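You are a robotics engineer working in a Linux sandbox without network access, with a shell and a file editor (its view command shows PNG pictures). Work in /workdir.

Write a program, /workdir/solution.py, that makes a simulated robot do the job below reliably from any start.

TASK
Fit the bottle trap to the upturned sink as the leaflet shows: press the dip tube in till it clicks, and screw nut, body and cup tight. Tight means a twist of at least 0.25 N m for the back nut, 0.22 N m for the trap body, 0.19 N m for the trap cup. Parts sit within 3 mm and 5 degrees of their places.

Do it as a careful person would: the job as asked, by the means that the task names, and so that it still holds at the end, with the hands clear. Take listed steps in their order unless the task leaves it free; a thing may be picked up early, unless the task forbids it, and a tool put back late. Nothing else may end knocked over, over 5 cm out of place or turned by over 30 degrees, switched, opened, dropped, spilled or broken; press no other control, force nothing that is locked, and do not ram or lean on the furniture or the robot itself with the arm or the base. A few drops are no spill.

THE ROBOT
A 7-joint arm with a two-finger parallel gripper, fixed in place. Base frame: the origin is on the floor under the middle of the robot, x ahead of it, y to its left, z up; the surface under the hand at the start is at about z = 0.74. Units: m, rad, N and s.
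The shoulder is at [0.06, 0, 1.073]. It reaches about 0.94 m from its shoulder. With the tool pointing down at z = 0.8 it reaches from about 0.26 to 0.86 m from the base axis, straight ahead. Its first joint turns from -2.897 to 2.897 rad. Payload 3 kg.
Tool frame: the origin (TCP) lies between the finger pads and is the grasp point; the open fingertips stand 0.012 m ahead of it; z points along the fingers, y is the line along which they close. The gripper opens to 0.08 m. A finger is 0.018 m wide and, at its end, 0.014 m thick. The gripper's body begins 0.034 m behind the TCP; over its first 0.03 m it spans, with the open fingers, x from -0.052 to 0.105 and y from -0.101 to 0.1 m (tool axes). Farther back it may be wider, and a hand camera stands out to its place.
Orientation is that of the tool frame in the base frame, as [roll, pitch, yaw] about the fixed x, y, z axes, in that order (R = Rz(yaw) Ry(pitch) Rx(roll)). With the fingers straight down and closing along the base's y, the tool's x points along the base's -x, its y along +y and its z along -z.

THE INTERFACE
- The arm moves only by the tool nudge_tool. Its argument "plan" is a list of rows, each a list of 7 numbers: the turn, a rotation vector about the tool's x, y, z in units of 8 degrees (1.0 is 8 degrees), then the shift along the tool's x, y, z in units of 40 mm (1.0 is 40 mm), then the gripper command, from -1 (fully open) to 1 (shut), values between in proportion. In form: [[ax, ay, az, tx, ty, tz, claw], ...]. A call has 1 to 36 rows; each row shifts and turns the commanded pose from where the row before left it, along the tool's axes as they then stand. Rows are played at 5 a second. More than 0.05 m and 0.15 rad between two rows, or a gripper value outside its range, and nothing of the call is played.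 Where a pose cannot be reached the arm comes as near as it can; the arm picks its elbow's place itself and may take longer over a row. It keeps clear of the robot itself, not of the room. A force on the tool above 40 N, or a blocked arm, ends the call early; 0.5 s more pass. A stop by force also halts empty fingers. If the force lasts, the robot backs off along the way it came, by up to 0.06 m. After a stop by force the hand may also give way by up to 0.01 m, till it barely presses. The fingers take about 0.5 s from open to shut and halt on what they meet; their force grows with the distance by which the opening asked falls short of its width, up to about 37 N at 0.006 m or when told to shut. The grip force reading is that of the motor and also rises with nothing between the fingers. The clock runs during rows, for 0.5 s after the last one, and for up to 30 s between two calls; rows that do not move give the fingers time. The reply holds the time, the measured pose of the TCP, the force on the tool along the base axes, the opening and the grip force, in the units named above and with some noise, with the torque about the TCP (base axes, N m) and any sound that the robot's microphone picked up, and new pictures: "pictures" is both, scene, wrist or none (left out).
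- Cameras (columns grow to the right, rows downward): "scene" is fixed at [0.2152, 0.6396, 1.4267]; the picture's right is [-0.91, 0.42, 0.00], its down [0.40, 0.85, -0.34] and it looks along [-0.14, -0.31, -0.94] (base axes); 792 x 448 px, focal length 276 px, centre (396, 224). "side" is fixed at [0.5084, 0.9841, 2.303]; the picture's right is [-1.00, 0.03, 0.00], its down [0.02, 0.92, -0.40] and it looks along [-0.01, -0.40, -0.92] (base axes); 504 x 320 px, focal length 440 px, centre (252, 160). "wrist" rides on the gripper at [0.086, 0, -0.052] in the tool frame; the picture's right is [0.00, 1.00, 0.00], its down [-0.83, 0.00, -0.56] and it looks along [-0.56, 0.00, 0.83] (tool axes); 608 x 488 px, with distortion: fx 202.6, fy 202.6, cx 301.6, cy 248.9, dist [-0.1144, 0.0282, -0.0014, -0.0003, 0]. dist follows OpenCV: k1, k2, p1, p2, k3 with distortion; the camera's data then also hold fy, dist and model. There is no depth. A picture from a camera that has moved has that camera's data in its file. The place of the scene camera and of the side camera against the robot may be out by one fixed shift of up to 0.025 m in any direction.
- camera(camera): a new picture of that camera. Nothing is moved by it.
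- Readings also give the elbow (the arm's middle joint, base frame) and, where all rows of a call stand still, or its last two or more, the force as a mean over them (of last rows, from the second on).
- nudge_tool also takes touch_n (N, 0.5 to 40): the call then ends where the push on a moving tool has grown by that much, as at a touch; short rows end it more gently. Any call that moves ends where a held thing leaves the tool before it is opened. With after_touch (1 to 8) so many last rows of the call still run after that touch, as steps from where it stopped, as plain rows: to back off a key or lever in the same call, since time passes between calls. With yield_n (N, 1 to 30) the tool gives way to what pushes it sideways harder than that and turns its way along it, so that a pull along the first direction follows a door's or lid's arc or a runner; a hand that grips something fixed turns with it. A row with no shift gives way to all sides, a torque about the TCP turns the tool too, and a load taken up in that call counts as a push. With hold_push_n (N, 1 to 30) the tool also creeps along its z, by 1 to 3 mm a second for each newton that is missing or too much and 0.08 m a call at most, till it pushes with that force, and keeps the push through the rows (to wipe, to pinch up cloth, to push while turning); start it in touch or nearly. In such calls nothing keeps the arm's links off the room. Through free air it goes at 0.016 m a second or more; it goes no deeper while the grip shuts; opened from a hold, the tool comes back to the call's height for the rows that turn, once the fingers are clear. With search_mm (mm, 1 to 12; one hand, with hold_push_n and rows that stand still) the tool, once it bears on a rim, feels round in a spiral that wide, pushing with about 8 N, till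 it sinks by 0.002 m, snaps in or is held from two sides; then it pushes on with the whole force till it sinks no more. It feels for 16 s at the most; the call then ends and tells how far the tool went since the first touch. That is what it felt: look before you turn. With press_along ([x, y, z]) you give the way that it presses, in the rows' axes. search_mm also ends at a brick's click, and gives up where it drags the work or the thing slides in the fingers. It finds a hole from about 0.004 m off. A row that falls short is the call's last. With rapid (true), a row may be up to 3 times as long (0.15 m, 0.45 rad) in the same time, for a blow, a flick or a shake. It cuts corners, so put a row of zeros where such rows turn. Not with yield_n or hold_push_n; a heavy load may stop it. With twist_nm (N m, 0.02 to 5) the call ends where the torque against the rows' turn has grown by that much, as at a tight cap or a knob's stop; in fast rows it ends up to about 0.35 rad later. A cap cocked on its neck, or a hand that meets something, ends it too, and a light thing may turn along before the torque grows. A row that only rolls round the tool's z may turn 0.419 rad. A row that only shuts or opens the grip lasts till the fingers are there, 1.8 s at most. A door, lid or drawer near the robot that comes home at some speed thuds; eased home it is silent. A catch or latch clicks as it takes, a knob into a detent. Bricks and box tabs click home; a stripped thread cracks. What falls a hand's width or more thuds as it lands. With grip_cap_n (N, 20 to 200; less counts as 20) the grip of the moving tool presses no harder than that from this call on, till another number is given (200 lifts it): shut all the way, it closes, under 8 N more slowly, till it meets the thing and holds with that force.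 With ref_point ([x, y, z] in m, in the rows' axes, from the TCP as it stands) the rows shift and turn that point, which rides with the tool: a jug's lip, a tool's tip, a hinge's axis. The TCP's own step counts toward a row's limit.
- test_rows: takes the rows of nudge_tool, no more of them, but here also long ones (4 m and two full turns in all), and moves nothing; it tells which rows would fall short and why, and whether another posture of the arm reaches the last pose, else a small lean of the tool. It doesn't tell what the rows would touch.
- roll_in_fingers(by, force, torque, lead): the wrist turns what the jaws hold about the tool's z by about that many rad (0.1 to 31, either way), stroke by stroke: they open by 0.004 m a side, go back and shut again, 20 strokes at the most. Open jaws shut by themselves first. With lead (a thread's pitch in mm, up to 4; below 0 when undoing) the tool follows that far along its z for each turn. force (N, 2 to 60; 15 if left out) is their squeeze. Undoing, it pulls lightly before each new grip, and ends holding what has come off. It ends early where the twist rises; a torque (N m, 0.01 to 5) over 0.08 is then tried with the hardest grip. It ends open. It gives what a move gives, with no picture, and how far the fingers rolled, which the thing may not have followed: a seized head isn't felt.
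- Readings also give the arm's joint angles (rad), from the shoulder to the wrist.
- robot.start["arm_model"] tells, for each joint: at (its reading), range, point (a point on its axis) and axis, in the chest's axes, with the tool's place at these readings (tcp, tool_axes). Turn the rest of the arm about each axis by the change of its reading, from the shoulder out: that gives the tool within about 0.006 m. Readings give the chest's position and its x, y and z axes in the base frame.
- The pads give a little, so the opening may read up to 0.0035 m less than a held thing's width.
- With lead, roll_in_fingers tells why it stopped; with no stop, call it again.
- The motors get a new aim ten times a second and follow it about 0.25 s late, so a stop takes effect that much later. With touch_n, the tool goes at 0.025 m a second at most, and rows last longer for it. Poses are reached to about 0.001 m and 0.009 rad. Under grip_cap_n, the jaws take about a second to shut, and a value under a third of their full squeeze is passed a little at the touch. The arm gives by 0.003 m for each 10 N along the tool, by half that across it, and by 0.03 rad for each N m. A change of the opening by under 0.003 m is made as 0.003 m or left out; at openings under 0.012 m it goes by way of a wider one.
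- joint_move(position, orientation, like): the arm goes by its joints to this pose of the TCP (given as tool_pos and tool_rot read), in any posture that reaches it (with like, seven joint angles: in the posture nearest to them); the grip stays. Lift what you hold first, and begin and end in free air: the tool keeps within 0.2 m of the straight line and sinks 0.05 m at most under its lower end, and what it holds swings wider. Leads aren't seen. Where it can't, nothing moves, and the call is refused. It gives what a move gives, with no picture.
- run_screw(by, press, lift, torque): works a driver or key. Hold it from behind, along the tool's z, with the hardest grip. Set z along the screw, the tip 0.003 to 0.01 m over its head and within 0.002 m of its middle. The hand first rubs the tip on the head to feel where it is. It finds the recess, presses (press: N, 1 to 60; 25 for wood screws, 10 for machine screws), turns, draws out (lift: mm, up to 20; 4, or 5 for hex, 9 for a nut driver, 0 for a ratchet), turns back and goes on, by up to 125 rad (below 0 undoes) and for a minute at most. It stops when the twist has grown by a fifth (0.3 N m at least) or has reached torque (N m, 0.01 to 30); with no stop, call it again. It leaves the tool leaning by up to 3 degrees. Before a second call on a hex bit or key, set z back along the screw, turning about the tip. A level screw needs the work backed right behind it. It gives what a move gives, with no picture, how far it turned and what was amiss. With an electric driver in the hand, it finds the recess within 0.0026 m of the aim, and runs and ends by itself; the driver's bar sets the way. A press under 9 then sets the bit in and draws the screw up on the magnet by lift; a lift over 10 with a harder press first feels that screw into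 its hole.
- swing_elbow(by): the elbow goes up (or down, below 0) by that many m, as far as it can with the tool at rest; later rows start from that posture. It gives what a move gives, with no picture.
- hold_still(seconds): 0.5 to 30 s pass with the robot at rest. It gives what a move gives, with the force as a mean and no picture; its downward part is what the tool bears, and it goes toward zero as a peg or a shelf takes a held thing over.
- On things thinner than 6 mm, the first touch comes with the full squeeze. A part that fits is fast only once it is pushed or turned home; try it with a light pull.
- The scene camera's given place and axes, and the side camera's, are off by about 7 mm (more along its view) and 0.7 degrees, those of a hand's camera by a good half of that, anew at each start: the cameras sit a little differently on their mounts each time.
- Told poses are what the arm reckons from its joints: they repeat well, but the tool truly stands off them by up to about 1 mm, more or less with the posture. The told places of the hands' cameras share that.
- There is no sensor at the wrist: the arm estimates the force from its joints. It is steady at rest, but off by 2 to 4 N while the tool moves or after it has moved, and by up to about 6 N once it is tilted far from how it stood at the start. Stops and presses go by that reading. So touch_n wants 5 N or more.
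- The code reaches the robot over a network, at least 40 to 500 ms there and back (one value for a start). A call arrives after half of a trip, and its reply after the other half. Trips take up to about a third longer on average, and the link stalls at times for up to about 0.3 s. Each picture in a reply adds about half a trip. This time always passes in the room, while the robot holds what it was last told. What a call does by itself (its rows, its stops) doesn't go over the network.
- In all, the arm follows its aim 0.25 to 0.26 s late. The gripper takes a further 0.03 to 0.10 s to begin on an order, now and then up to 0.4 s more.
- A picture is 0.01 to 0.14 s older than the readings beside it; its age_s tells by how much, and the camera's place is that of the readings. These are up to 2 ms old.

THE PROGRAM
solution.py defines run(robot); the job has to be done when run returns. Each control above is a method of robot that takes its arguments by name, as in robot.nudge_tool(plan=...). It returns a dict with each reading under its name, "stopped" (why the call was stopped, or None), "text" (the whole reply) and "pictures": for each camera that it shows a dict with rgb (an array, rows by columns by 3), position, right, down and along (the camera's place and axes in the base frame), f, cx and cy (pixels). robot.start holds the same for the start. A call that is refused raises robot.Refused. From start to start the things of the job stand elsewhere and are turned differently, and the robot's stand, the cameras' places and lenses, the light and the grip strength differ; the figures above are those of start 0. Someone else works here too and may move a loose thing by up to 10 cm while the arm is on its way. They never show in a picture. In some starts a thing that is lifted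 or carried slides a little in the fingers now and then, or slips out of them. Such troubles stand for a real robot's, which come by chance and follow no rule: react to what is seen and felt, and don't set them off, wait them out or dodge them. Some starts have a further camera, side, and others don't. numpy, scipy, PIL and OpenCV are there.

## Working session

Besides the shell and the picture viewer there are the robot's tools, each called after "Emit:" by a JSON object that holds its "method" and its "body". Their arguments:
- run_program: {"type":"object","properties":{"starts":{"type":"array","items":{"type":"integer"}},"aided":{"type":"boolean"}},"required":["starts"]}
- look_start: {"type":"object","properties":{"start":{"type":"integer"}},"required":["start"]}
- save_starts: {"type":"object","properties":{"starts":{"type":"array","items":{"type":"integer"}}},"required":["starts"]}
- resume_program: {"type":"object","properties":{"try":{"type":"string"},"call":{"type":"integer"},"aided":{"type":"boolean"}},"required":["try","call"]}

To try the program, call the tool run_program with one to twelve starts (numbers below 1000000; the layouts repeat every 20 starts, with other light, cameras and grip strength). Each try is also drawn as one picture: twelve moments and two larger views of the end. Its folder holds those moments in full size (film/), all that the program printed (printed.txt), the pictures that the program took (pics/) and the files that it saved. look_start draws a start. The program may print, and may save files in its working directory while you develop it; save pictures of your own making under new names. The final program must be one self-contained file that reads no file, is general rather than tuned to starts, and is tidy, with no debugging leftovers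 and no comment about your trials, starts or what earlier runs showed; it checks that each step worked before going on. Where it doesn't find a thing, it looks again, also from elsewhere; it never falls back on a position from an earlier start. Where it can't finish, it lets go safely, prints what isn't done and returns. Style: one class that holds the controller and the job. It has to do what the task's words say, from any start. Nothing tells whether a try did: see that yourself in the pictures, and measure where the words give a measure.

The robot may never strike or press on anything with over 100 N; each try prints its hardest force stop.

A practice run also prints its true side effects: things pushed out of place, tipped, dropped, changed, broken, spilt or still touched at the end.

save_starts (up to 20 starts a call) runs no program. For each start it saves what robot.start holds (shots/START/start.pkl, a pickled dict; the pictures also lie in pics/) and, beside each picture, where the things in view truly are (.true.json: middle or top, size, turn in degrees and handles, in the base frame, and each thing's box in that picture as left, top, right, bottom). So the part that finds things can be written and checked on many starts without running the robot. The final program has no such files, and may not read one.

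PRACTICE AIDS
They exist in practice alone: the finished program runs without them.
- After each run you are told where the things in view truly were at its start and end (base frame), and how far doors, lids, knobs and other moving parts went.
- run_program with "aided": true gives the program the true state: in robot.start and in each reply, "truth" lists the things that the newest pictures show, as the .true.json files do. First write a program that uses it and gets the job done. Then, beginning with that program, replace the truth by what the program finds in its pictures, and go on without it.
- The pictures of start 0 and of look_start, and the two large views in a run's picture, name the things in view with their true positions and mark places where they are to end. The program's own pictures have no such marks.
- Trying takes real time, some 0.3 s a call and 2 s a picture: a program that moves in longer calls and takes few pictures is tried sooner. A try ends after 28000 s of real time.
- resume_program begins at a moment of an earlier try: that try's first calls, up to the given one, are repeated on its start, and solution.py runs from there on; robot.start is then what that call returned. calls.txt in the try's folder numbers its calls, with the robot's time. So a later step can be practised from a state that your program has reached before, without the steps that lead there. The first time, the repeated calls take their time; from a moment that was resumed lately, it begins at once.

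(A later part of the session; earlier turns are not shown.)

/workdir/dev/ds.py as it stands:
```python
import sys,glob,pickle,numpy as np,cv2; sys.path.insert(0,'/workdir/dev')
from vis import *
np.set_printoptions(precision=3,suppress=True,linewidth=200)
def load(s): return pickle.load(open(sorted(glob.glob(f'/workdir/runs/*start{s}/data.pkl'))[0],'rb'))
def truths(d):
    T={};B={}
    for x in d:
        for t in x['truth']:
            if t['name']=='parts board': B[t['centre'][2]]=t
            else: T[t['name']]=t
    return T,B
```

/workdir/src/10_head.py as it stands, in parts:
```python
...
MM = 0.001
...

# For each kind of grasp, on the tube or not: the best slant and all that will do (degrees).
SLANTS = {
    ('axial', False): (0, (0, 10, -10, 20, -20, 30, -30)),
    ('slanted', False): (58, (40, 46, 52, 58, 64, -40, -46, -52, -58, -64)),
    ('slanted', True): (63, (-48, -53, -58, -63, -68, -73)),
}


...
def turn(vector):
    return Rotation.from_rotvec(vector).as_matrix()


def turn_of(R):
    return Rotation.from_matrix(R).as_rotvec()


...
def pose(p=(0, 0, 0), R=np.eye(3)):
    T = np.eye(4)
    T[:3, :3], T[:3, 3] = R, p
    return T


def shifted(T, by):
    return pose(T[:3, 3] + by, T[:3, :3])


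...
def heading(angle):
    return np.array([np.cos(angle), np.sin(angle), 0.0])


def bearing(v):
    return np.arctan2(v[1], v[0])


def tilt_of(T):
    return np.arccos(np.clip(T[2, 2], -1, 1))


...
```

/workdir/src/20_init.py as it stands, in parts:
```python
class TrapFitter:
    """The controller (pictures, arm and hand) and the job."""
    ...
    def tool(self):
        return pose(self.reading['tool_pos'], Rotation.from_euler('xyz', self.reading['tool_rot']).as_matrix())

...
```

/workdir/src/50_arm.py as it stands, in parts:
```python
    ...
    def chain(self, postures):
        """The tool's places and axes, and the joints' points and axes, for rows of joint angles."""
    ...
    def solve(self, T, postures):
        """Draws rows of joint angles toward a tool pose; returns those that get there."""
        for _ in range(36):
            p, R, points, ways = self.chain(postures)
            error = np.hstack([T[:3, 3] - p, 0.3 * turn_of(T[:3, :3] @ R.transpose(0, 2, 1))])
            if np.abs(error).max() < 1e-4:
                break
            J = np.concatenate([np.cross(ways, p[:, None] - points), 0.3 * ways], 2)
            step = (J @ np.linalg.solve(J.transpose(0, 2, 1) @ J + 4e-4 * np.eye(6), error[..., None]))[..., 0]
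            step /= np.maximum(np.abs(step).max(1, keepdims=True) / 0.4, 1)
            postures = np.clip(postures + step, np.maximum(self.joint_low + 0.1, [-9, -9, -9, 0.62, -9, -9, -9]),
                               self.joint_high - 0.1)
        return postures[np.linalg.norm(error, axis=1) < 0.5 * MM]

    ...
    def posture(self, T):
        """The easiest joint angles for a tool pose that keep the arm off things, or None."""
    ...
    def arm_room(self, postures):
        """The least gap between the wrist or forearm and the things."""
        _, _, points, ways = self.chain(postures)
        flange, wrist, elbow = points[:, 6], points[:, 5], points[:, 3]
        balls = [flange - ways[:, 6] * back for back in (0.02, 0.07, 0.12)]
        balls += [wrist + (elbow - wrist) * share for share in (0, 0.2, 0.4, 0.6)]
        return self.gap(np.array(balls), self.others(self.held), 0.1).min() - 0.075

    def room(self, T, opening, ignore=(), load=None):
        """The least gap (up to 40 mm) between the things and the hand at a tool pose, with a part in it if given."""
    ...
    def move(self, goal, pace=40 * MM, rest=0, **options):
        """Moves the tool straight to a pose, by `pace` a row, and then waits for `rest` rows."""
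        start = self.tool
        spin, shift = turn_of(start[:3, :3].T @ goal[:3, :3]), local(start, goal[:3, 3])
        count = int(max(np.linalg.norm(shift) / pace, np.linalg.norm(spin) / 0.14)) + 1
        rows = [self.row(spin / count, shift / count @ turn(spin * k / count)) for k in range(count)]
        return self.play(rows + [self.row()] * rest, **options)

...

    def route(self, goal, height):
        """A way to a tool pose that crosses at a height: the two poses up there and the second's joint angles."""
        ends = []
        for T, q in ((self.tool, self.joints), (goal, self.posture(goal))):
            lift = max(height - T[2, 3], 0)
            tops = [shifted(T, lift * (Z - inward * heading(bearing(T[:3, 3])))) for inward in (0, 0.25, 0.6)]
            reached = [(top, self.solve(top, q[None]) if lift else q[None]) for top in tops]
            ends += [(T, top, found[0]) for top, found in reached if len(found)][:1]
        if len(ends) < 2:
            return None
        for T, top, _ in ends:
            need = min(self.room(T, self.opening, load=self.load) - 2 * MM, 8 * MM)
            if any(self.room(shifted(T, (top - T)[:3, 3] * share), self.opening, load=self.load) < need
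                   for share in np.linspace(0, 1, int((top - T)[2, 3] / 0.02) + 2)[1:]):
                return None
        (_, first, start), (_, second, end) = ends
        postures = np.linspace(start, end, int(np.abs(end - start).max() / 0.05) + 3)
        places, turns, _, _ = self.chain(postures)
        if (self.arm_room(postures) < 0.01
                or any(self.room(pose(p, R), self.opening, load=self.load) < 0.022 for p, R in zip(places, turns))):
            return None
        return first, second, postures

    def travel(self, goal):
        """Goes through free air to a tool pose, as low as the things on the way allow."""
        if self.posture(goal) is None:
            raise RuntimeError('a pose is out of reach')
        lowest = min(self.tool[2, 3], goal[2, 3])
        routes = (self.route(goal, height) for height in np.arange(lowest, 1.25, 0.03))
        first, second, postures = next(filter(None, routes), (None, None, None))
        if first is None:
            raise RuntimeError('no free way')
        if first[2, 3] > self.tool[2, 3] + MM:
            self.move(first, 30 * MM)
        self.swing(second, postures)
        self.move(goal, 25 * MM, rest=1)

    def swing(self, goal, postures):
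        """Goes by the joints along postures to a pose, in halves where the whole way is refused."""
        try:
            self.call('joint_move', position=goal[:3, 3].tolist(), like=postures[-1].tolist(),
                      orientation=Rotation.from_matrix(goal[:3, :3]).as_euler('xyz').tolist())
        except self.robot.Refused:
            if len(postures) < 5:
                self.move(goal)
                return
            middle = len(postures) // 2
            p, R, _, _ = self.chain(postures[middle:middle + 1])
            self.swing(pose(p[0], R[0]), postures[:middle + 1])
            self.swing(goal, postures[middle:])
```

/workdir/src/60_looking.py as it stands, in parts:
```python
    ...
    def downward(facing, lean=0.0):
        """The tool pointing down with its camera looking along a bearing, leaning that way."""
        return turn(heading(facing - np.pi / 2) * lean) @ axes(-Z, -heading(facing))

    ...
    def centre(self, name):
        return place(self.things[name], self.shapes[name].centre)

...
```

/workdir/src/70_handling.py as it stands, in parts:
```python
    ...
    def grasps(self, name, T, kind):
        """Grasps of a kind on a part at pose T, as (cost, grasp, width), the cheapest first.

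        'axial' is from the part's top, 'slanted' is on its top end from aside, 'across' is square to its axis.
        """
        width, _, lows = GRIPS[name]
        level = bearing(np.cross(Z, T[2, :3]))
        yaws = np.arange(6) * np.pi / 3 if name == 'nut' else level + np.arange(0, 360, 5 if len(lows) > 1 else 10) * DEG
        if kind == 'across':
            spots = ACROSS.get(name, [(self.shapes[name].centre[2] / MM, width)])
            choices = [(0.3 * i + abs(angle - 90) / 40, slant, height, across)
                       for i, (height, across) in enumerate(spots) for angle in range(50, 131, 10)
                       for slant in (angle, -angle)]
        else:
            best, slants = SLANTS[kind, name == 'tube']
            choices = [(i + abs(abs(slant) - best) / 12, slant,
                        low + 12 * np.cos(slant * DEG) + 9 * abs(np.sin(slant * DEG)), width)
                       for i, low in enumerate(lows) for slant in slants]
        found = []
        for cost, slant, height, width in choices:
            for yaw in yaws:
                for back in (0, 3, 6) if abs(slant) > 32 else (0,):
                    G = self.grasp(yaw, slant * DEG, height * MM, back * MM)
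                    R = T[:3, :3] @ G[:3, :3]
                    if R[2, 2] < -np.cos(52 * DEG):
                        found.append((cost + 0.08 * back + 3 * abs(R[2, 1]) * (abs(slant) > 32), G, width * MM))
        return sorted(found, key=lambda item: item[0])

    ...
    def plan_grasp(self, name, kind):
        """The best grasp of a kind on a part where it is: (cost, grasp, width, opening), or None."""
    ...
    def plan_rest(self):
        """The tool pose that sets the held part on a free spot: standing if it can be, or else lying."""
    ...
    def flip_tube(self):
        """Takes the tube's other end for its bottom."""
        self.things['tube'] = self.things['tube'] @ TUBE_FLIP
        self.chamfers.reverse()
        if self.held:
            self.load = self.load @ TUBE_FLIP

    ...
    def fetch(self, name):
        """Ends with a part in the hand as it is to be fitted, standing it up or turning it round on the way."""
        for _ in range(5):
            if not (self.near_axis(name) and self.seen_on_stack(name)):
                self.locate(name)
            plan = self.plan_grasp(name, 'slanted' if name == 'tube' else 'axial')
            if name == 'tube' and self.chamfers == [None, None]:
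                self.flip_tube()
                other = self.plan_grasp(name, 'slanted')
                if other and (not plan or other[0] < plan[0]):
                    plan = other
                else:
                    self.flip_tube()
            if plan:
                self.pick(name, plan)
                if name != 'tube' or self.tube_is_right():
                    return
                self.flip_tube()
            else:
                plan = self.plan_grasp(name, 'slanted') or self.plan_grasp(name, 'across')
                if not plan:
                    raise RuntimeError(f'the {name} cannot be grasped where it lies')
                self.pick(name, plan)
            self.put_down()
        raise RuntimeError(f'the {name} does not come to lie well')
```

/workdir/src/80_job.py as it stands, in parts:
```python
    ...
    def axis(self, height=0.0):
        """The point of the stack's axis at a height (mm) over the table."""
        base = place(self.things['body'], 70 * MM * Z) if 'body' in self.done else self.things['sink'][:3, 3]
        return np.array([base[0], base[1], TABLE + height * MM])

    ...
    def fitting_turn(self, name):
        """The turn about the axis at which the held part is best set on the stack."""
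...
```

```bash
cd /workdir; cat > dev/t9.py <<'EOF'
exec(open('/workdir/dev/off.py').read())
RES=pickle.load(open('/workdir/dev/res.pkl','rb'))
def describe(f,name,plan):
    if not plan: return f'{name}: NONE'
    c,G,w,o=plan; T=f.things[name]@G
    sl=np.arccos(-G[2,2])/DEG*np.sign(G[2,0]+1e-9)
    return f'{name}: cost {c:.1f} slant {sl:.0f} h {G[2,3]*1000:.0f} op {o*1000:.0f} tooltilt {np.arccos(-T[2,2])/DEG:.0f} ytilt {np.arcsin(T[2,1])/DEG:.0f} r {np.hypot(*T[:2,3]):.2f}'
def goto(f,T):
    q=f.posture(T)
    if q is None: print('   unreachable'); return
    lowest=min(f.tool[2,3],T[2,3])
    for h in np.arange(lowest,1.25,0.03):
        if f.route(T,h): break
    else: print('   NO ROUTE')
    f.reading=dict(f.reading,**{'tool_pos':T[:3,3],'tool_rot':Rotation.from_matrix(T[:3,:3]).as_euler('xyz'),'joint angles':q})
def take(f,name,plan):
    c,G,w,o=plan; f.opening=o; goto(f,f.things[name]@G@pose(-APPROACH*Z))
    f.held,f.load=name,np.linalg.inv(G); T=shifted(f.things[name]@G,0.04*Z); f.opening=GRIPS[name][1]*MM
    f.reading=dict(f.reading,opening=w,**{'tool_pos':T[:3,3],'tool_rot':Rotation.from_matrix(T[:3,:3]).as_euler('xyz')})
def rest(f):
    g=f.plan_rest(); goto(f,shifted(g,0.03*Z)); f.things[f.held]=g@f.load; n=f.held; f.held=f.load=None
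    print('     put',n,'at r %.2f tilt %.0f'%(np.hypot(*f.centre(n)[:2]),tilt_of(f.things[n])/DEG),'tooltilt %.0f'%(np.arccos(-g[2,2])/DEG))
for s in map(int,sys.argv[1:]):
    st=pickle.load(open(f'/workdir/shots/{s%20}/start.pkl','rb')); f=TrapFitter(SimpleNamespace(start=st)); r=RES[s]
    T,B=truths(load(s)); t=T['leaflet']
    f.things={k:r[k] for k in ('sink',)+BOARDS+PARTS}; f.things['leaflet']=pose([*t['centre'][:2],TABLE],turn(Z*t['yaw']*DEG))
    print('== start',s)
    for name in PARTS:
        t0=time.time()
        try:
          for k in range(5):
            plan=f.plan_grasp(name,'slanted' if name=='tube' else 'axial')
            if name=='tube' and k==0:
                print('  ',describe(f,name,plan)); f.flip_tube(); other=f.plan_grasp(name,'slanted'); print('   flipped',describe(f,name,other))
                if other and (not plan or other[0]<plan[0]): plan=other
                else: f.flip_tube()
                wrong=True
            if plan:
                print('  ',describe(f,name,plan),'%.1fs'%(time.time()-t0)); take(f,name,plan)
                if name!='tube' or not wrong: break
                wrong=False; f.flip_tube()
            else:
                plan=f.plan_grasp(name,'slanted') or f.plan_grasp(name,'across'); print('   relocate',describe(f,name,plan),'%.1fs'%(time.time()-t0))
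                if not plan: break
                take(f,name,plan)
            rest(f)
          if plan:
            R=f.fitting_turn(name); goto(f,pose(f.axis(HEIGHTS[name][0]+30),R)@np.linalg.inv(f.load))
        except RuntimeError as e: print('   ERR',name,e); R=np.eye(3)
        f.things[name]=pose(f.axis(HEIGHTS[name][2]),R); f.held=f.load=None; f.stacked.append(name); f.done.append(name)
EOF
time python dev/t9.py 20 21 22 23
```

```text
== start 20
   seal: cost 1.8 slant 0 h 10 op 74 tooltilt 2 ytilt 0 r 0.66 1.5s
   washer: cost 1.1 slant 0 h 8 op 72 tooltilt 1 ytilt 1 r 0.69 0.8s
   nut: cost 1.9 slant -20 h 17 op 67 tooltilt 7 ytilt -7 r 0.81 0.1s
   gasket: cost 0.8 slant 0 h 16 op 56 tooltilt 1 ytilt -1 r 0.59 0.4s
   relocate body: cost 0.8 slant -64 h 97 op 62 tooltilt 25 ytilt -0 r 0.75 0.1s
     put body at r 0.65 tilt 0 tooltilt 64
   body: cost 0.1 slant 0 h 96 op 62 tooltilt 0 ytilt 0 r 0.66 0.5s
   tube: NONE
   flipped tube: NONE
   relocate tube: cost 2.7 slant 100 h 48 op 42 tooltilt 21 ytilt 10 r 0.91 4.5s
     put tube at r 0.66 tilt 90 tooltilt 10
   tube: cost 1.4 slant -68 h 90 op 42 tooltilt 22 ytilt -0 r 0.62 5.0s
     put tube at r 0.65 tilt 90 tooltilt 22
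   tube: cost 1.5 slant -63 h 91 op 42 tooltilt 27 ytilt -0 r 0.60 5.5s
   NO ROUTE
   cup: cost 0.0 slant 0 h 33 op 70 tooltilt 1 ytilt 0 r 0.81 0.0s
== start 21
   seal: cost 2.1 slant 0 h 13 op 74 tooltilt 1 ytilt 1 r 0.65 2.1s
   washer: cost 1.2 slant 0 h 10 op 72 tooltilt 1 ytilt 1 r 0.70 1.0s
   nut: cost 1.9 slant -20 h 17 op 67 tooltilt 7 ytilt -7 r 0.81 0.1s
   gasket: cost 1.0 slant 0 h 16 op 56 tooltilt 1 ytilt -0 r 0.60 1.0s
   body: cost 2.8 slant -30 h 99 op 62 tooltilt 50 ytilt 10 r 0.85 0.1s
   tube: NONE
   flipped tube: cost 1.3 slant -63 h 91 op 42 tooltilt 27 ytilt -0 r 0.57
   tube: cost 1.3 slant -63 h 91 op 42 tooltilt 27 ytilt -0 r 0.57 0.3s
     put tube at r 0.57 tilt 90 tooltilt 27
   tube: cost 1.6 slant -63 h 91 op 42 tooltilt 27 ytilt -0 r 0.53 0.8s
   NO ROUTE
   cup: cost 0.0 slant 0 h 33 op 70 tooltilt 1 ytilt 0 r 0.72 0.0s
== start 22
   seal: cost 2.1 slant 0 h 13 op 74 tooltilt 1 ytilt 0 r 0.65 1.7s
   washer: cost 1.2 slant 0 h 10 op 72 tooltilt 1 ytilt 1 r 0.72 1.0s
   nut: cost 1.5 slant 0 h 15 op 67 tooltilt 0 ytilt 0 r 0.66 0.2s
   gasket: cost 0.9 slant 0 h 16 op 56 tooltilt 3 ytilt -1 r 0.74 0.4s
   relocate body: cost 0.7 slant -90 h 10 op 71 tooltilt 17 ytilt -0 r 0.63 0.3s
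     put body at r 0.61 tilt 90 tooltilt 18
   relocate body: cost 0.5 slant -58 h 98 op 62 tooltilt 32 ytilt -0 r 0.56 0.8s
     put body at r 0.61 tilt 0 tooltilt 58
   body: cost 0.2 slant 0 h 96 op 62 tooltilt 0 ytilt 0 r 0.62 1.3s
   tube: cost 2.0 slant -63 h 91 op 42 tooltilt 28 ytilt 0 r 0.59
   flipped tube: cost 1.2 slant -63 h 91 op 42 tooltilt 26 ytilt 0 r 0.59
   tube: cost 1.2 slant -63 h 91 op 42 tooltilt 26 ytilt 0 r 0.59 0.2s
     put tube at r 0.61 tilt 90 tooltilt 27
   relocate tube: cost 0.5 slant -90 h 49 op 42 tooltilt 0 ytilt -0 r 0.61 1.4s
     put tube at r 0.61 tilt 90 tooltilt nan
   tube: cost 1.4 slant -63 h 91 op 42 tooltilt 27 ytilt -0 r 0.57 1.7s
   NO ROUTE
   cup: cost 0.0 slant 0 h 33 op 70 tooltilt 2 ytilt 0 r 0.76 0.0s
== start 23
   seal: cost 1.5 slant 0 h 10 op 74 tooltilt 1 ytilt 1 r 0.64 1.2s
   washer: cost 1.2 slant 0 h 8 op 72 tooltilt 1 ytilt 0 r 0.69 1.0s
   nut: cost 2.4 slant -20 h 17 op 67 tooltilt 4 ytilt -2 r 0.54 0.1s
   gasket: cost 1.1 slant 0 h 16 op 56 tooltilt 0 ytilt -0 r 0.61 0.9s
   relocate body: cost 0.6 slant 58 h 101 op 62 tooltilt 22 ytilt -0 r 0.90 0.1s
     put body at r 0.72 tilt 0 tooltilt 58
   body: cost 0.3 slant 0 h 96 op 62 tooltilt 0 ytilt -0 r 0.71 0.7s
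   tube: cost 1.5 slant -63 h 91 op 42 tooltilt 28 ytilt -0 r 0.64
   flipped tube: cost 1.2 slant -68 h 90 op 42 tooltilt 21 ytilt -0 r 0.71
   tube: cost 1.2 slant -68 h 90 op 42 tooltilt 21 ytilt -0 r 0.71 0.2s
     put tube at r 0.66 tilt 90 tooltilt 22
   tube: cost 1.3 slant -68 h 90 op 42 tooltilt 22 ytilt -0 r 0.62 0.6s
   cup: cost 0.2 slant 0 h 33 op 70 tooltilt 0 ytilt 0 r 0.85 0.9s/workdir/dev/t9.py:22: RuntimeWarning: invalid value encountered in arccos
  print('     put',n,'at r %.2f tilt %.0f'%(np.hypot(*f.centre(n)[:2]),tilt_of(f.things[n])/DEG),'tooltilt %.0f'%(np.arccos(-g[2,2])/DEG))

real	0m39.151s
user	0m39.203s
sys	0m0.112s
```

```bash
cd /workdir; cat > /tmp/dbg.py <<'EOF'
src=open('/workdir/dev/t9.py').read().replace("else: print('   NO ROUTE')","""else:
        print('   NO ROUTE',f.joints,q,T[:3,3],T[:3,2]); 
        for h in (0.9,1.0,1.1,1.2):
            for TT,qq in ((f.tool,f.joints),(T,q)):
                lift=max(h-TT[2,3],0); top=shifted(TT,lift*Z); r=f.solve(top,qq[None]); print(h,r,f.room(TT,f.opening,load=f.load),[round(f.room(shifted(TT,lift*Z*k),f.opening,load=f.load),3) for k in (0.2,0.5,1)])
                if len(r): ends.append(r[0])
            ps=np.linspace(ends[-2],ends[-1],12); P,R,_,_=f.chain(ps); print('  arm',f.arm_room(ps),np.array([f.room(pose(p,r_),f.opening,load=f.load) for p,r_ in zip(P,R)])*1000,P[:,2])
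""").replace("def goto(f,T):","def goto(f,T):\n    ends=[]")
exec(src)
EOF
python /tmp/dbg.py 21 | tail -22
```

```text
   nut: cost 1.9 slant -20 h 17 op 67 tooltilt 7 ytilt -7 r 0.81 0.1s
   gasket: cost 1.0 slant 0 h 16 op 56 tooltilt 1 ytilt -0 r 0.60 1.1s
   body: cost 2.8 slant -30 h 99 op 62 tooltilt 50 ytilt 10 r 0.85 0.1s
   tube: NONE
   flipped tube: cost 1.3 slant -63 h 91 op 42 tooltilt 27 ytilt -0 r 0.57
   tube: cost 1.3 slant -63 h 91 op 42 tooltilt 27 ytilt -0 r 0.57 0.3s
     put tube at r 0.57 tilt 90 tooltilt 27
   tube: cost 1.6 slant -63 h 91 op 42 tooltilt 27 ytilt -0 r 0.53 0.9s
   NO ROUTE [-0.19  0.4   0.38  2.38 -2.46  0.1  -0.87] [ 0.45  0.11  0.04  2.07  0.9   1.66 -2.33] [0.39 0.36 1.08] [-0.74  0.49 -0.45]
0.9 [[ 0.36  0.09 -0.24  2.62 -1.26 -0.1  -2.03]] 0.035694314827891704 [0.04, 0.04, 0.04]
0.9 [[ 0.45  0.11  0.04  2.07  0.9   1.66 -2.33]] 0.029999999999999895 [np.float64(0.03), np.float64(0.03), np.float64(0.03)]
  arm 0.1918423157274411 [40.   40.   40.   40.   40.   40.   40.   40.   40.   40.   26.42 30.  ] [0.9  0.91 0.91 0.92 0.92 0.92 0.93 0.94 0.96 0.99 1.03 1.08]
1.0 [] 0.035694314827891704 [0.04, 0.04, 0.04]
1.0 [[ 0.45  0.11  0.04  2.07  0.9   1.66 -2.33]] 0.029999999999999895 [np.float64(0.03), np.float64(0.03), np.float64(0.03)]
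  arm 0.31768758632284094 [30. 30. 30. 30. 30. 30. 30. 30. 30. 30. 30. 30.] [1.08 1.08 1.08 1.08 1.08 1.08 1.08 1.08 1.08 1.08 1.08 1.08]
1.1 [] 0.035694314827891704 [0.04, 0.04, 0.04]
1.1 [[ 0.45  0.08  0.04  2.05  0.9   1.69 -2.3 ]] 0.029999999999999895 [np.float64(0.034), 0.04, 0.04]
  arm 0.31768758632284094 [30.   31.98 33.96 35.95 37.93 39.91 40.   40.   40.   40.   40.   40.  ] [1.08 1.08 1.08 1.08 1.09 1.09 1.09 1.09 1.09 1.1  1.1  1.1 ]
1.2 [] 0.035694314827891704 [0.04, 0.04, 0.04]
1.2 [[ 0.44  0.    0.03  1.91  0.93  1.84 -2.13]] 0.029999999999999895 [0.04, 0.04, 0.04]
  arm 0.3394963563296262 [40. 40. 40. 40. 40. 40. 40. 40. 40. 40. 40. 40.] [1.1  1.11 1.12 1.13 1.14 1.15 1.15 1.16 1.17 1.18 1.19 1.2 ]
   cup: cost 0.0 slant 0 h 33 op 70 tooltilt 1 ytilt 0 r 0.72 0.0s
```

```bash
cd /workdir; python -c "
import pickle,numpy as np
st=pickle.load(open('shots/0/start.pkl','rb')); print(st['arm_model']['range']); print(st.keys()); print(st['text'][:1500])
"; cat runs/025_start13/calls.txt | head -40; ls runs/025_start13
```

```text
[[-2.86234, 2.86234], [-1.72788, 1.72788], [-2.86234, 2.86234], [0.10472, 3.03687], [-2.86234, 2.86234], [-0.57596, 3.12414], [-3.64774, 2.07694]]
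dict_keys(['stopped', 'text', 'clock', 'tool_pos', 'tool_rot', 'wrist_force', 'ft_torque', 'opening', 'grip_force', 'joint angles', 'elbow', 'chest position', 'chest axes', 'pictures', 'arm_model'])
clock: 0.0
tool_pos: [0.1945, 0.4532, 1.0259]
tool_rot: [3.141, 0.0, 3.142]
wrist_force: [0.0, 0.0, 0.0]
ft_torque: [0.0, 0.0, 0.0]
opening: 0.0799
grip_force: 0.1
joint angles: [1.272, -0.168, 0.009, 2.386, 0.002, 0.925, 1.279]
elbow: [0.0682, 0.027, 1.3982]
chest position: [0.0001, 0.0002, 1.0732]
chest axes: [[1.0, 0.0, 0.0], [0.0, 1.0, 0.0], [0.0, 0.0, 1.0]]
1 1.4 s nudge_tool
2 3.1 s nudge_tool
3 4.3 s nudge_tool
4 5.0 s nudge_tool
5 5.0 s camera
6 6.6 s nudge_tool
7 7.6 s nudge_tool
8 9.7 s nudge_tool
9 11.9 s nudge_tool
10 12.6 s nudge_tool
11 12.7 s camera
12 14.3 s nudge_tool
13 16.2 s nudge_tool
14 16.2 s camera
15 17.6 s nudge_tool
16 17.8 s camera
17 19.0 s nudge_tool
18 19.0 s camera
19 20.1 s nudge_tool
20 20.2 s camera
21 21.5 s nudge_tool
22 21.5 s camera
23 22.3 s nudge_tool
24 22.4 s camera
25 23.1 s nudge_tool
26 24.1 s nudge_tool
27 25.5 s nudge_tool
28 25.6 s camera
29 26.3 s nudge_tool
30 26.4 s camera
31 30.2 s nudge_tool
32 30.2 s camera
33 32.8 s nudge_tool
34 32.9 s camera
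35 35.5 s nudge_tool
36 35.5 s camera
37 38.7 s nudge_tool
38 38.7 s camera
39 39.7 s nudge_tool
40 39.8 s camera
c0.pkl
c0.png
c1.pkl
c1.png
c2.pkl
c2.png
c3.pkl
c3.png
c4.pkl
c4.png
c5.pkl
c5.png
calls.txt
film
film.png
pics
printed.txt
solution.py
```

```bash
cd /workdir; python - <<'EOF'
import re
def sub(path,a,b,cnt=1):
    s=open(path).read(); assert a in s,(path,a); open(path,'w').write(s.replace(a,b,cnt))
p='src/50_arm.py'
sub(p,'''        for _ in range(36):
            p, R, points, ways = self.chain(postures)
            error = np.hstack([T[:3, 3] - p, 0.3 * turn_of(T[:3, :3] @ R.transpose(0, 2, 1))])
            if np.abs(error).max() < 1e-4:
                break
            J = np.concatenate([np.cross(ways, p[:, None] - points), 0.3 * ways], 2)
            step = (J @ np.linalg.solve(J.transpose(0, 2, 1) @ J + 4e-4 * np.eye(6), error[..., None]))[..., 0]
''','''        for count in range(36):
            p, R, points, ways = self.chain(postures)
            error = np.hstack([T[:3, 3] - p, 0.3 * turn_of(T[:3, :3] @ R.transpose(0, 2, 1))])
            if np.abs(error).max() < 1e-4:
                break
            J = np.concatenate([np.cross(ways, p[:, None] - points), 0.3 * ways], 2)
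            relax = postures * [0, 0, -0.3, 0, -0.1, 0, 0] * (count < 16)
            rest = error - (relax[:, None] @ J)[:, 0]
            step = relax + (J @ np.linalg.solve(J.transpose(0, 2, 1) @ J + 4e-4 * np.eye(6), rest[..., None]))[..., 0]
''')
sub(p,'''            tops = [shifted(T, lift * (Z - inward * heading(bearing(T[:3, 3])))) for inward in (0, 0.25, 0.6)]
            reached = [(top, self.solve(top, q[None]) if lift else q[None]) for top in tops]
            ends += [(T, top, found[0]) for top, found in reached if len(found)][:1]
        if len(ends) < 2:
            return None
''','''            tops = (shifted(T, lift * share * (Z - inward * heading(bearing(T[:3, 3]))))
                    for share in (1, 0.6, 0.3, 0) for inward in (0, 0.25, 0.6))
            reached = ((top, q[None] if np.allclose(top, T) else self.solve(top, q[None])) for top in tops)
            ends.append(next((T, top, found[0]) for top, found in reached if len(found)))
''')
sub(p,'''    def route(self, goal, height):''','''    def route(self, goal, posture, height):''')
sub(p,"(goal, self.posture(goal))):","(goal, posture)):")
s=open(p).read()
a=s.index("    def travel(self, goal):"); b=s.index("    def swing(")
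s=s[:a]+'''    def cross(self, goal):
        """Goes up, over and down to a tool pose, as low as the things allow; returns whether there was a way."""
        posture = self.posture(goal)
        if posture is None:
            raise RuntimeError('a pose is out of reach')
        for lifts_left in (2, 1, 0):
            heights = np.arange(min(self.tool[2, 3], goal[2, 3]), 1.25, 0.03)
            route = next(filter(None, (self.route(goal, posture, height) for height in heights)), None)
            if route is None:
                return False
            first, second, postures = route
            if first[2, 3] < self.tool[2, 3] + 2 * MM:
                break
            self.move(first, 30 * MM)
            if not lifts_left or np.abs(self.joints - postures[0]).max() < 0.25:
                break
        self.swing(second, postures)
        self.move(goal, 25 * MM, rest=1)
        return True

    def travel(self, goal):
        """Goes through free air to a tool pose, by way of a high and easy one if need be."""
        facing = bearing(self.tool[:3, 3])
        high = pose(0.45 * heading(facing) + 1.17 * Z, self.downward(facing))
        if not (self.cross(goal) or self.cross(high) and self.cross(goal)):
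            raise RuntimeError('there is no free way')

'''+s[b:]
open(p,'w').write(s)
sub('src/10_head.py','''# For each kind of grasp, on the tube or not: the best slant and all that will do (degrees).
SLANTS = {
    ('axial', False): (0, (0, 10, -10, 20, -20, 30, -30)),
    ('slanted', False): (58, (40, 46, 52, 58, 64, -40, -46, -52, -58, -64)),
    ('slanted', True): (63, (-48, -53, -58, -63, -68, -73)),
}
''','''# Slants (degrees from the part's axis) of the grasps by which a part is fitted, and of those that stand it up.
FITTING_SLANTS = {'body': (0,), 'cup': (0,), 'tube': (-63, -68, -58, -73, -53, -48)}
RING_SLANTS = (0, 10, -10, 20, -20, 30, -30)
RIGHTING_SLANTS = (58, -58, 52, -52, 64, -64, 46, -46, 40, -40, 30, -30, 20, -20, 10, -10)
''')
p='src/70_handling.py'
sub(p,'''        'axial' is from the part's top, 'slanted' is on its top end from aside, 'across' is square to its axis.''',
'''        'fitting' and 'righting' grasps take the part by its top end; 'across' is square to its axis.''')
sub(p,'''            best, slants = SLANTS[kind, name == 'tube']
            choices = [(i + abs(abs(slant) - best) / 12, slant,''','''            slants = FITTING_SLANTS.get(name, RING_SLANTS) if kind == 'fitting' else RIGHTING_SLANTS
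            choices = [(i + min(abs(abs(slant) - abs(slants[0])) / 12, 2.5), slant,''')
sub(p,"plan = self.plan_grasp(name, 'slanted' if name == 'tube' else 'axial')","plan = self.plan_grasp(name, 'fitting')")
sub(p,"other = self.plan_grasp(name, 'slanted')","other = self.plan_grasp(name, 'fitting')")
sub(p,"plan = self.plan_grasp(name, 'slanted') or self.plan_grasp(name, 'across')","plan = name != 'tube' and self.plan_grasp(name, 'righting') or self.plan_grasp(name, 'across')")
p='dev/t9.py'
sub(p,"'slanted' if name=='tube' else 'axial'","'fitting'")
sub(p,"other=f.plan_grasp(name,'slanted')","other=f.plan_grasp(name,'fitting')")
sub(p,"f.plan_grasp(name,'slanted') or","name!='tube' and f.plan_grasp(name,'righting') or")
sub(p,"f.route(T,h)","f.route(T,q,h)")
sub(p,"np.arccos(-g[2,2])","np.arccos(np.clip(-g[2,2],-1,1))")
sub(p,"    f.reading=dict(f.reading,**{'tool_pos':T[:3,3]","    if abs(q[4])>1.7 or q[5]<-0.3: print('      q',q)\n    f.reading=dict(f.reading,**{'tool_pos':T[:3,3]")
EOF
(python dev/t9.py 20 21 22 23 24 25 26 27 28 29 > /tmp/a.txt 2>&1 &  python dev/t9.py 30 31 32 33 34 35 36 37 38 39 > /tmp/b.txt 2>&1; wait); cat /tmp/a.txt /tmp/b.txt | grep -v -E "seal:|washer:|gasket:" | cut -c1-100
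```

```text
/workdir/dev/t9.py:7: RuntimeWarning: invalid value encountered in arccos
  return f'{name}: cost {c:.1f} slant {sl:.0f} h {G[2,3]*1000:.0f} op {o*1000:.0f} tooltilt {np.arcc
== start 20
   nut: cost 1.9 slant -20 h 17 op 67 tooltilt 7 ytilt -7 r 0.81 0.1s
   relocate body: cost 0.7 slant -58 h 98 op 62 tooltilt 32 ytilt 10 r 0.75 0.1s
     put body at r 0.65 tilt 0 tooltilt 58
   body: cost 0.1 slant 0 h 96 op 62 tooltilt nan ytilt 0 r 0.66 0.5s
   tube: NONE
   flipped tube: NONE
   relocate tube: NONE 5.4s
   cup: cost 0.0 slant 0 h 33 op 70 tooltilt 1 ytilt 0 r 0.81 0.0s
== start 21
   nut: cost 1.9 slant -20 h 17 op 67 tooltilt 7 ytilt -7 r 0.81 0.1s
   relocate body: cost 0.2 slant 58 h 98 op 62 tooltilt 22 ytilt -0 r 0.85 0.1s
     put body at r 0.70 tilt 0 tooltilt 58
   body: cost 0.3 slant 0 h 96 op 62 tooltilt 0 ytilt -0 r 0.68 0.6s
   tube: NONE
   flipped tube: cost 1.3 slant -63 h 91 op 42 tooltilt 27 ytilt -0 r 0.57
   tube: cost 1.3 slant -63 h 91 op 42 tooltilt 27 ytilt -0 r 0.57 0.3s
     put tube at r 0.57 tilt 90 tooltilt 27
   tube: cost 1.5 slant -63 h 91 op 42 tooltilt 27 ytilt -0 r 0.53 0.7s
      q [-0.32  0.42  0.49  2.4  -2.38  0.14 -0.99]
   cup: cost 0.0 slant 0 h 33 op 70 tooltilt 1 ytilt 0 r 0.72 0.0s
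== start 22
   nut: cost 1.5 slant 0 h 15 op 67 tooltilt 0 ytilt 0 r 0.66 0.2s
   relocate body: cost 0.7 slant -90 h 10 op 71 tooltilt 17 ytilt -0 r 0.63 0.4s
     put body at r 0.61 tilt 90 tooltilt 18
   relocate body: cost 0.5 slant -58 h 98 op 62 tooltilt 32 ytilt -0 r 0.56 0.8s
      q [ 0.25  0.34 -0.03  2.41  2.    0.27  0.73]
     put body at r 0.61 tilt 0 tooltilt 58
   body: cost 0.2 slant 0 h 96 op 62 tooltilt 0 ytilt 0 r 0.62 1.3s
   tube: cost 2.0 slant -63 h 91 op 42 tooltilt 28 ytilt 0 r 0.59
   flipped tube: cost 1.2 slant -63 h 91 op 42 tooltilt 26 ytilt 0 r 0.59
   tube: cost 1.2 slant -63 h 91 op 42 tooltilt 26 ytilt 0 r 0.59 0.2s
     put tube at r 0.61 tilt 90 tooltilt 27
   relocate tube: cost 0.5 slant -90 h 49 op 42 tooltilt 0 ytilt -0 r 0.61 1.2s
     put tube at r 0.61 tilt 90 tooltilt 0
   tube: cost 1.4 slant -63 h 91 op 42 tooltilt 27 ytilt -0 r 0.57 1.6s
      q [-0.02  0.47  0.37  2.29 -2.21  0.1  -1.13]
   cup: cost 0.0 slant 0 h 33 op 70 tooltilt 2 ytilt 0 r 0.76 0.0s
== start 23
   nut: cost 2.5 slant -20 h 17 op 67 tooltilt 4 ytilt -2 r 0.54 0.1s
   relocate body: cost 0.6 slant 58 h 101 op 62 tooltilt 22 ytilt -0 r 0.90 0.1s
     put body at r 0.72 tilt 0 tooltilt 58
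   body: cost 0.3 slant 0 h 96 op 62 tooltilt 0 ytilt -0 r 0.71 0.7s
   tube: cost 1.5 slant -63 h 91 op 42 tooltilt 28 ytilt -0 r 0.64
   flipped tube: cost 1.2 slant -68 h 90 op 42 tooltilt 21 ytilt -0 r 0.71
   tube: cost 1.2 slant -68 h 90 op 42 tooltilt 21 ytilt -0 r 0.71 0.2s
     put tube at r 0.66 tilt 90 tooltilt 22
   tube: cost 1.2 slant -63 h 91 op 42 tooltilt 27 ytilt -0 r 0.62 0.5s
      q [-0.16  0.54  0.24  2.16 -1.98  0.03 -1.37]
   cup: cost 0.2 slant 0 h 33 op 70 tooltilt 0 ytilt 0 r 0.85 0.8s
== start 24
   nut: cost 0.4 slant 0 h 15 op 67 tooltilt 21 ytilt 8 r 0.74 0.1s
   relocate body: cost 0.3 slant -58 h 98 op 62 tooltilt 31 ytilt 0 r 0.49 0.1s
     put body at r 0.50 tilt 0 tooltilt 58
   body: cost 0.2 slant 0 h 96 op 62 tooltilt 0 ytilt 0 r 0.52 0.7s
   tube: NONE
   flipped tube: NONE
   relocate tube: cost 1.4 slant -70 h 51 op 42 tooltilt 20 ytilt 0 r 0.66 1.1s
     put tube at r 0.59 tilt 90 tooltilt 20
   relocate tube: cost 0.7 slant 100 h 48 op 42 tooltilt 10 ytilt -0 r 0.59 2.1s
     put tube at r 0.59 tilt 90 tooltilt 10
   relocate tube: cost 0.7 slant 100 h 48 op 42 tooltilt 10 ytilt -0 r 0.59 3.1s
     put tube at r 0.59 tilt 90 tooltilt 10
   relocate tube: cost 0.7 slant 100 h 48 op 42 tooltilt 10 ytilt -0 r 0.59 4.0s
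     put tube at r 0.59 tilt 90 tooltilt 10
   relocate tube: cost 0.7 slant 100 h 48 op 42 tooltilt 10 ytilt -0 r 0.59 4.9s
     put tube at r 0.59 tilt 90 tooltilt 10
Traceback (most recent call last):
ValueError: not enough values to unpack (expected 2, got 0)

During handling of the above exception, another exception occurred:

Traceback (most recent call last):
  File "/workdir/dev/t9.py", line 49, in <module>
    R=f.fitting_turn(name); goto(f,pose(f.axis(HEIGHTS[name][0]+30),R)@np.linalg.inv(f.load))
  File "<string>", line 1239, in fitting_turn
numpy.linalg.LinAlgError: 0-dimensional array given. Array must be at least two-dimensional
== start 30
   nut: cost 0.3 slant 0 h 15 op 67 tooltilt 21 ytilt 4 r 0.64 0.0s
   relocate body: cost 0.6 slant -64 h 97 op 62 tooltilt 27 ytilt -0 r 0.53 0.1s
     put body at r 0.64 tilt 0 tooltilt 64
   body: cost 0.3 slant 0 h 96 op 62 tooltilt 0 ytilt -0 r 0.66 0.7s
   tube: NONE
   flipped tube: cost 1.2 slant -63 h 91 op 42 tooltilt 27 ytilt 0 r 0.63
   tube: cost 1.2 slant -63 h 91 op 42 tooltilt 27 ytilt 0 r 0.63 0.3s
     put tube at r 0.64 tilt 90 tooltilt 27
   tube: cost 1.3 slant -63 h 91 op 42 tooltilt 27 ytilt -0 r 0.60 0.7s
      q [-0.18  0.51  0.32  2.22 -2.1   0.07 -1.27]
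   cup: cost 0.0 slant 0 h 33 op 70 tooltilt 1 ytilt 0 r 0.81 0.0s
== start 31
   nut: cost 1.9 slant -20 h 17 op 67 tooltilt 1 ytilt -0 r 0.78 0.1s
   relocate body: cost 2.6 slant -64 h 99 op 62 tooltilt 32 ytilt -20 r 0.64 0.3s
     put body at r 0.58 tilt 0 tooltilt 64
   body: cost 0.3 slant 0 h 96 op 62 tooltilt 0 ytilt -0 r 0.59 0.9s
   tube: cost 0.4 slant -63 h 88 op 42 tooltilt 27 ytilt -0 r 0.77
   flipped tube: cost 3.3 slant -48 h 94 op 42 tooltilt 42 ytilt 0 r 0.77
   tube: cost 0.4 slant -63 h 88 op 42 tooltilt 27 ytilt -0 r 0.77 0.3s
   ERR tube there is no room to put the tube down
   cup: cost 0.0 slant 0 h 33 op 70 tooltilt 1 ytilt 0 r 0.69 0.0s
== start 32
   nut: cost 0.6 slant 0 h 15 op 67 tooltilt 1 ytilt 1 r 0.79 0.1s
   relocate body: cost 2.2 slant -64 h 100 op 62 tooltilt 32 ytilt 20 r 0.69 0.3s
     put body at r 0.66 tilt 0 tooltilt 64
   body: cost 0.3 slant 0 h 96 op 62 tooltilt 0 ytilt -0 r 0.67 0.8s
   tube: NONE
   flipped tube: NONE
   relocate tube: NONE 3.6s
   cup: cost 0.0 slant 0 h 33 op 70 tooltilt 1 ytilt 0 r 0.78 0.0s
== start 33
   nut: cost 1.9 slant 10 h 16 op 67 tooltilt 10 ytilt -0 r 0.61 0.4s
   relocate body: cost 0.1 slant -58 h 98 op 62 tooltilt 31 ytilt -0 r 0.69 0.1s
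     put body at r 0.71 tilt 0 tooltilt 58
   body: cost 0.2 slant 0 h 96 op 62 tooltilt 0 ytilt -0 r 0.72 0.7s
   tube: cost 1.0 slant -63 h 91 op 42 tooltilt 27 ytilt -0 r 0.65
   flipped tube: NONE
   tube: cost 1.0 slant -63 h 91 op 42 tooltilt 27 ytilt -0 r 0.65 0.3s
     put tube at r 0.65 tilt 90 tooltilt 27
   tube: cost 1.1 slant -63 h 91 op 42 tooltilt 27 ytilt -0 r 0.62 0.6s
   relocate cup: cost 0.8 slant 52 h 35 op 70 tooltilt 51 ytilt 1 r 0.86 0.8s
     put cup at r 0.65 tilt 0 tooltilt 52
   cup: cost 0.1 slant 0 h 33 op 70 tooltilt 0 ytilt -0 r 0.65 1.1s
== start 34
   nut: cost 0.7 slant 0 h 15 op 67 tooltilt 1 ytilt 1 r 0.65 0.1s
   relocate body: cost 0.4 slant -90 h 10 op 71 tooltilt 11 ytilt 0 r 0.64 0.4s
     put body at r 0.58 tilt 90 tooltilt 3
   relocate body: cost 1.4 slant -58 h 98 op 62 tooltilt 33 ytilt -10 r 0.53 0.8s
      q [-0.56  0.33 -0.16  2.43  2.33  0.26  0.92]
     put body at r 0.56 tilt 0 tooltilt 58
   body: cost 0.3 slant 0 h 96 op 62 tooltilt 0 ytilt -0 r 0.58 1.5s
   tube: NONE
   flipped tube: NONE
   relocate tube: NONE 3.8s
   cup: cost 0.0 slant 0 h 33 op 70 tooltilt 0 ytilt 0 r 0.72 0.0s
== start 35
   nut: cost 0.5 slant 0 h 15 op 67 tooltilt 20 ytilt -8 r 0.64 0.1s
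   relocate body: cost 0.2 slant -58 h 98 op 62 tooltilt 31 ytilt -0 r 0.61 0.1s
   unreachable
     put body at r 0.63 tilt 0 tooltilt 58
   body: cost 0.2 slant 0 h 96 op 62 tooltilt 0 ytilt 0 r 0.62 0.4s
   tube: cost 1.7 slant -68 h 90 op 42 tooltilt 23 ytilt -0 r 0.75
   flipped tube: NONE
   tube: cost 1.7 slant -68 h 90 op 42 tooltilt 23 ytilt -0 r 0.75 0.4s
     put tube at r 0.63 tilt 90 tooltilt 22
   tube: cost 2.7 slant -48 h 94 op 42 tooltilt 42 ytilt -0 r 0.66 0.7s
   cup: cost 0.0 slant 0 h 33 op 70 tooltilt 1 ytilt 0 r 0.58 0.0s
== start 36
   nut: cost 1.7 slant 10 h 16 op 67 tooltilt 10 ytilt 0 r 0.71 0.2s
   relocate body: cost 0.6 slant -90 h 10 op 71 tooltilt 10 ytilt -0 r 0.72 0.4s
     put body at r 0.55 tilt 90 tooltilt 3
   relocate body: cost 1.0 slant -58 h 98 op 62 tooltilt 32 ytilt -0 r 0.50 1.1s
      q [ 0.64  0.33  0.38  2.45 -2.57  0.21 -0.61]
     put body at r 0.55 tilt 0 tooltilt 58
   body: cost 0.2 slant 0 h 96 op 62 tooltilt 0 ytilt 0 r 0.57 2.0s
   tube: cost 1.5 slant -63 h 91 op 42 tooltilt 28 ytilt -0 r 0.71
   flipped tube: cost 1.2 slant -63 h 91 op 42 tooltilt 26 ytilt -0 r 0.63
   tube: cost 1.2 slant -63 h 91 op 42 tooltilt 26 ytilt -0 r 0.63 0.2s
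      q [-0.21  0.56  0.16  2.14 -1.86 -0.02 -1.52]
     put tube at r 0.66 tilt 90 tooltilt 27
   tube: cost 1.2 slant -63 h 91 op 42 tooltilt 27 ytilt -0 r 0.62 0.6s
      q [-0.27  0.54  0.26  2.17 -2.01  0.04 -1.36]
   cup: cost 0.2 slant 0 h 33 op 70 tooltilt 2 ytilt 1 r 0.85 0.8s
== start 37
   nut: cost 1.5 slant 10 h 16 op 67 tooltilt 10 ytilt -0 r 0.70 0.2s
   relocate body: cost 0.1 slant -58 h 98 op 62 tooltilt 31 ytilt -0 r 0.59 0.1s
     put body at r 0.57 tilt 0 tooltilt 58
   body: cost 0.2 slant 0 h 96 op 62 tooltilt 0 ytilt 0 r 0.58 0.6s
   tube: NONE
   flipped tube: cost 1.1 slant -63 h 91 op 42 tooltilt 28 ytilt -0 r 0.63
   tube: cost 1.1 slant -63 h 91 op 42 tooltilt 28 ytilt -0 r 0.63 0.3s
      q [ 0.3   0.54  0.05  2.13 -1.84  0.04 -1.27]
     put tube at r 0.59 tilt 90 tooltilt 27
   tube: cost 1.1 slant -63 h 91 op 42 tooltilt 27 ytilt -0 r 0.56 0.7s
      q [0.33 0.37 0.01 2.39 1.84 0.2  0.91]
   cup: cost 0.0 slant 0 h 33 op 70 tooltilt 2 ytilt 0 r 0.75 0.0s
== start 38
   nut: cost 1.5 slant 10 h 16 op 67 tooltilt 10 ytilt -0 r 0.55 0.2s
   relocate body: cost 0.1 slant -58 h 98 op 62 tooltilt 31 ytilt -0 r 0.51 0.1s
     put body at r 0.62 tilt 0 tooltilt 58
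   body: cost 0.2 slant 0 h 96 op 62 tooltilt 0 ytilt -0 r 0.64 0.6s
   tube: NONE
   flipped tube: cost 0.6 slant -63 h 91 op 42 tooltilt 26 ytilt -0 r 0.70
   tube: cost 0.6 slant -63 h 91 op 42 tooltilt 26 ytilt -0 r 0.70 0.3s
     put tube at r 0.62 tilt 90 tooltilt 27
   tube: cost 1.4 slant -63 h 91 op 42 tooltilt 27 ytilt 0 r 0.58 0.6s
      q [-0.52  0.5   0.39  2.26 -2.19  0.08 -1.23]
   cup: cost 0.0 slant 0 h 33 op 70 tooltilt 1 ytilt 0 r 0.64 0.0s
== start 39
   nut: cost 1.2 slant 0 h 15 op 67 tooltilt 1 ytilt -0 r 0.49 0.2s
   relocate body: cost 1.4 slant 58 h 101 op 62 tooltilt 24 ytilt -10 r 0.68 0.2s
     put body at r 0.68 tilt 0 tooltilt 58
   body: cost 0.2 slant 0 h 96 op 62 tooltilt 0 ytilt -0 r 0.67 0.8s
   tube: cost 1.9 slant -63 h 91 op 42 tooltilt 28 ytilt -0 r 0.70
   flipped tube: cost 1.4 slant -68 h 90 op 42 tooltilt 21 ytilt -0 r 0.71
   tube: cost 1.4 slant -68 h 90 op 42 tooltilt 21 ytilt -0 r 0.71 0.2s
     put tube at r 0.65 tilt 90 tooltilt 22
   tube: cost 1.2 slant -63 h 91 op 42 tooltilt 27 ytilt -0 r 0.60 0.6s
      q [-0.21  0.52  0.3   2.2  -2.07  0.06 -1.3 ]
   cup: cost 0.1 slant 0 h 33 op 70 tooltilt 1 ytilt 0 r 0.84 0.0s
```

```bash
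cd /workdir; ls runs/025_start13/film runs/027_start24 runs/027_start24/film; python -c "
import cv2
for f in ['runs/025_start13/film.png']: print(cv2.imread(f).shape)
import glob
print(cv2.imread(sorted(glob.glob('runs/025_start13/film/*'))[0]).shape)"
```

```text
runs/025_start13/film:
00_491s.png
01_577s.png
02_595s.png
03_624s.png
04_636s.png
05_640s.png
06_643s.png
07_648s.png
08_652s.png
09_656s.png
10_659s.png
11_664s.png

runs/027_start24:
calls.txt
data.pkl
film
film.png
pics
printed.txt
solution.py

runs/027_start24/film:
00_0s.png
01_13s.png
02_20s.png
03_36s.png
04_49s.png
05_55s.png
06_66s.png
07_72s.png
08_83s.png
09_95s.png
10_100s.png
11_107s.png
(1000, 1280, 3)
(400, 640, 3)
```

View /workdir/runs/027_start24/film.png

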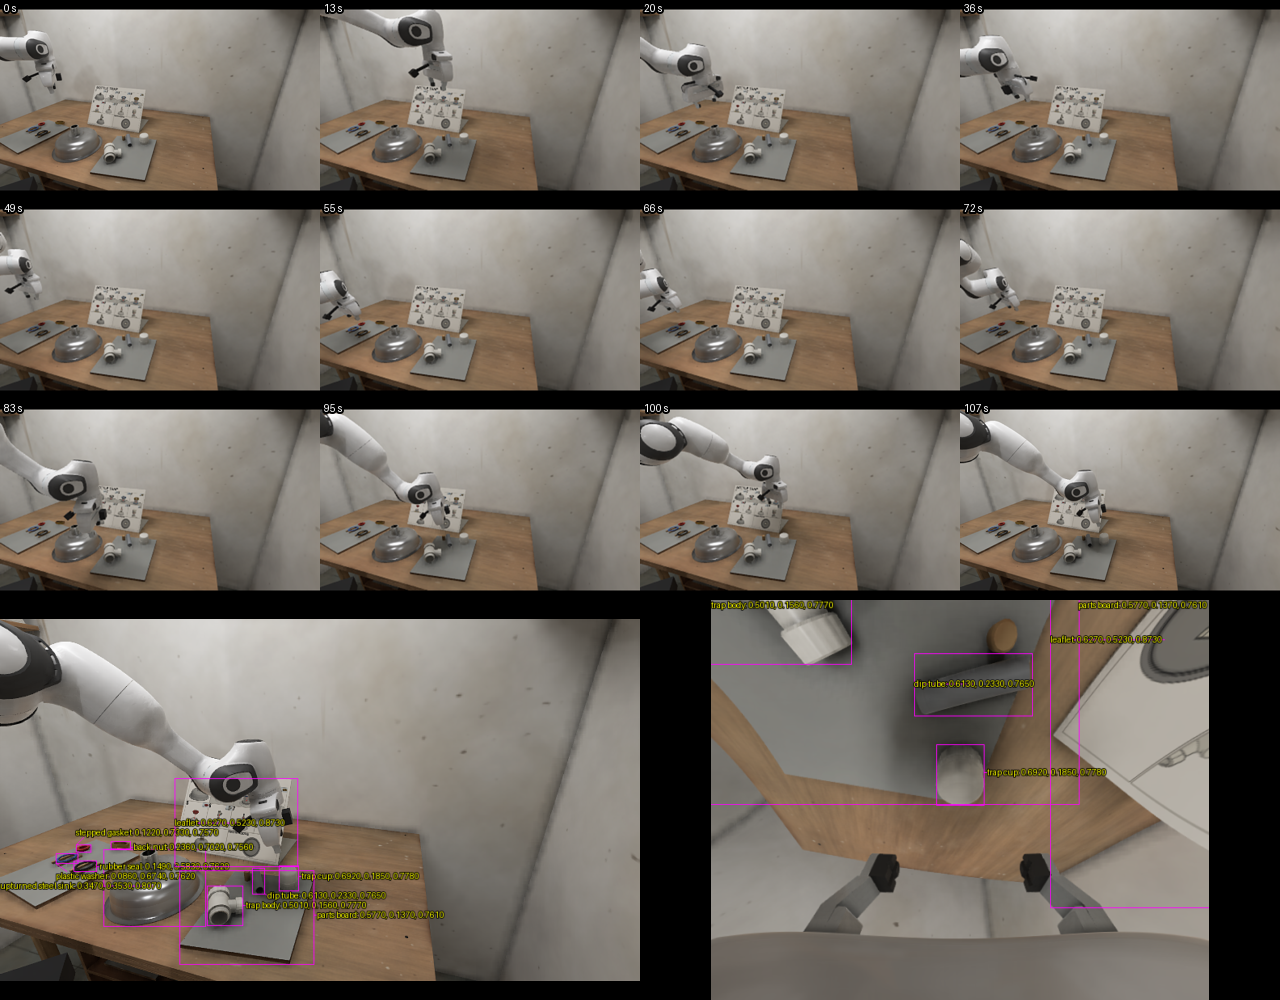

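```bash
cd /workdir; python - <<'EOF'
import cv2,glob,numpy as np
ims=[]
def crop(f,x,y,h=70):
    im=cv2.imread(f); im=cv2.getRectSubPix(im,(2*h,2*h),(x,y)); return cv2.resize(im,(420,420),interpolation=cv2.INTER_CUBIC)
F=sorted(glob.glob('runs/027_start24/film/*'))
ims=[crop(F[0],85,135),crop(F[1],215,125),crop(F[3],120,160),crop(F[5],60,190),crop(F[8],170,215),crop(F[9],240,205)]
cv2.imwrite('dev/a.png',np.vstack([np.hstack(ims[:3]),np.hstack(ims[3:])]))
EOF
```

```text
(no output)
```

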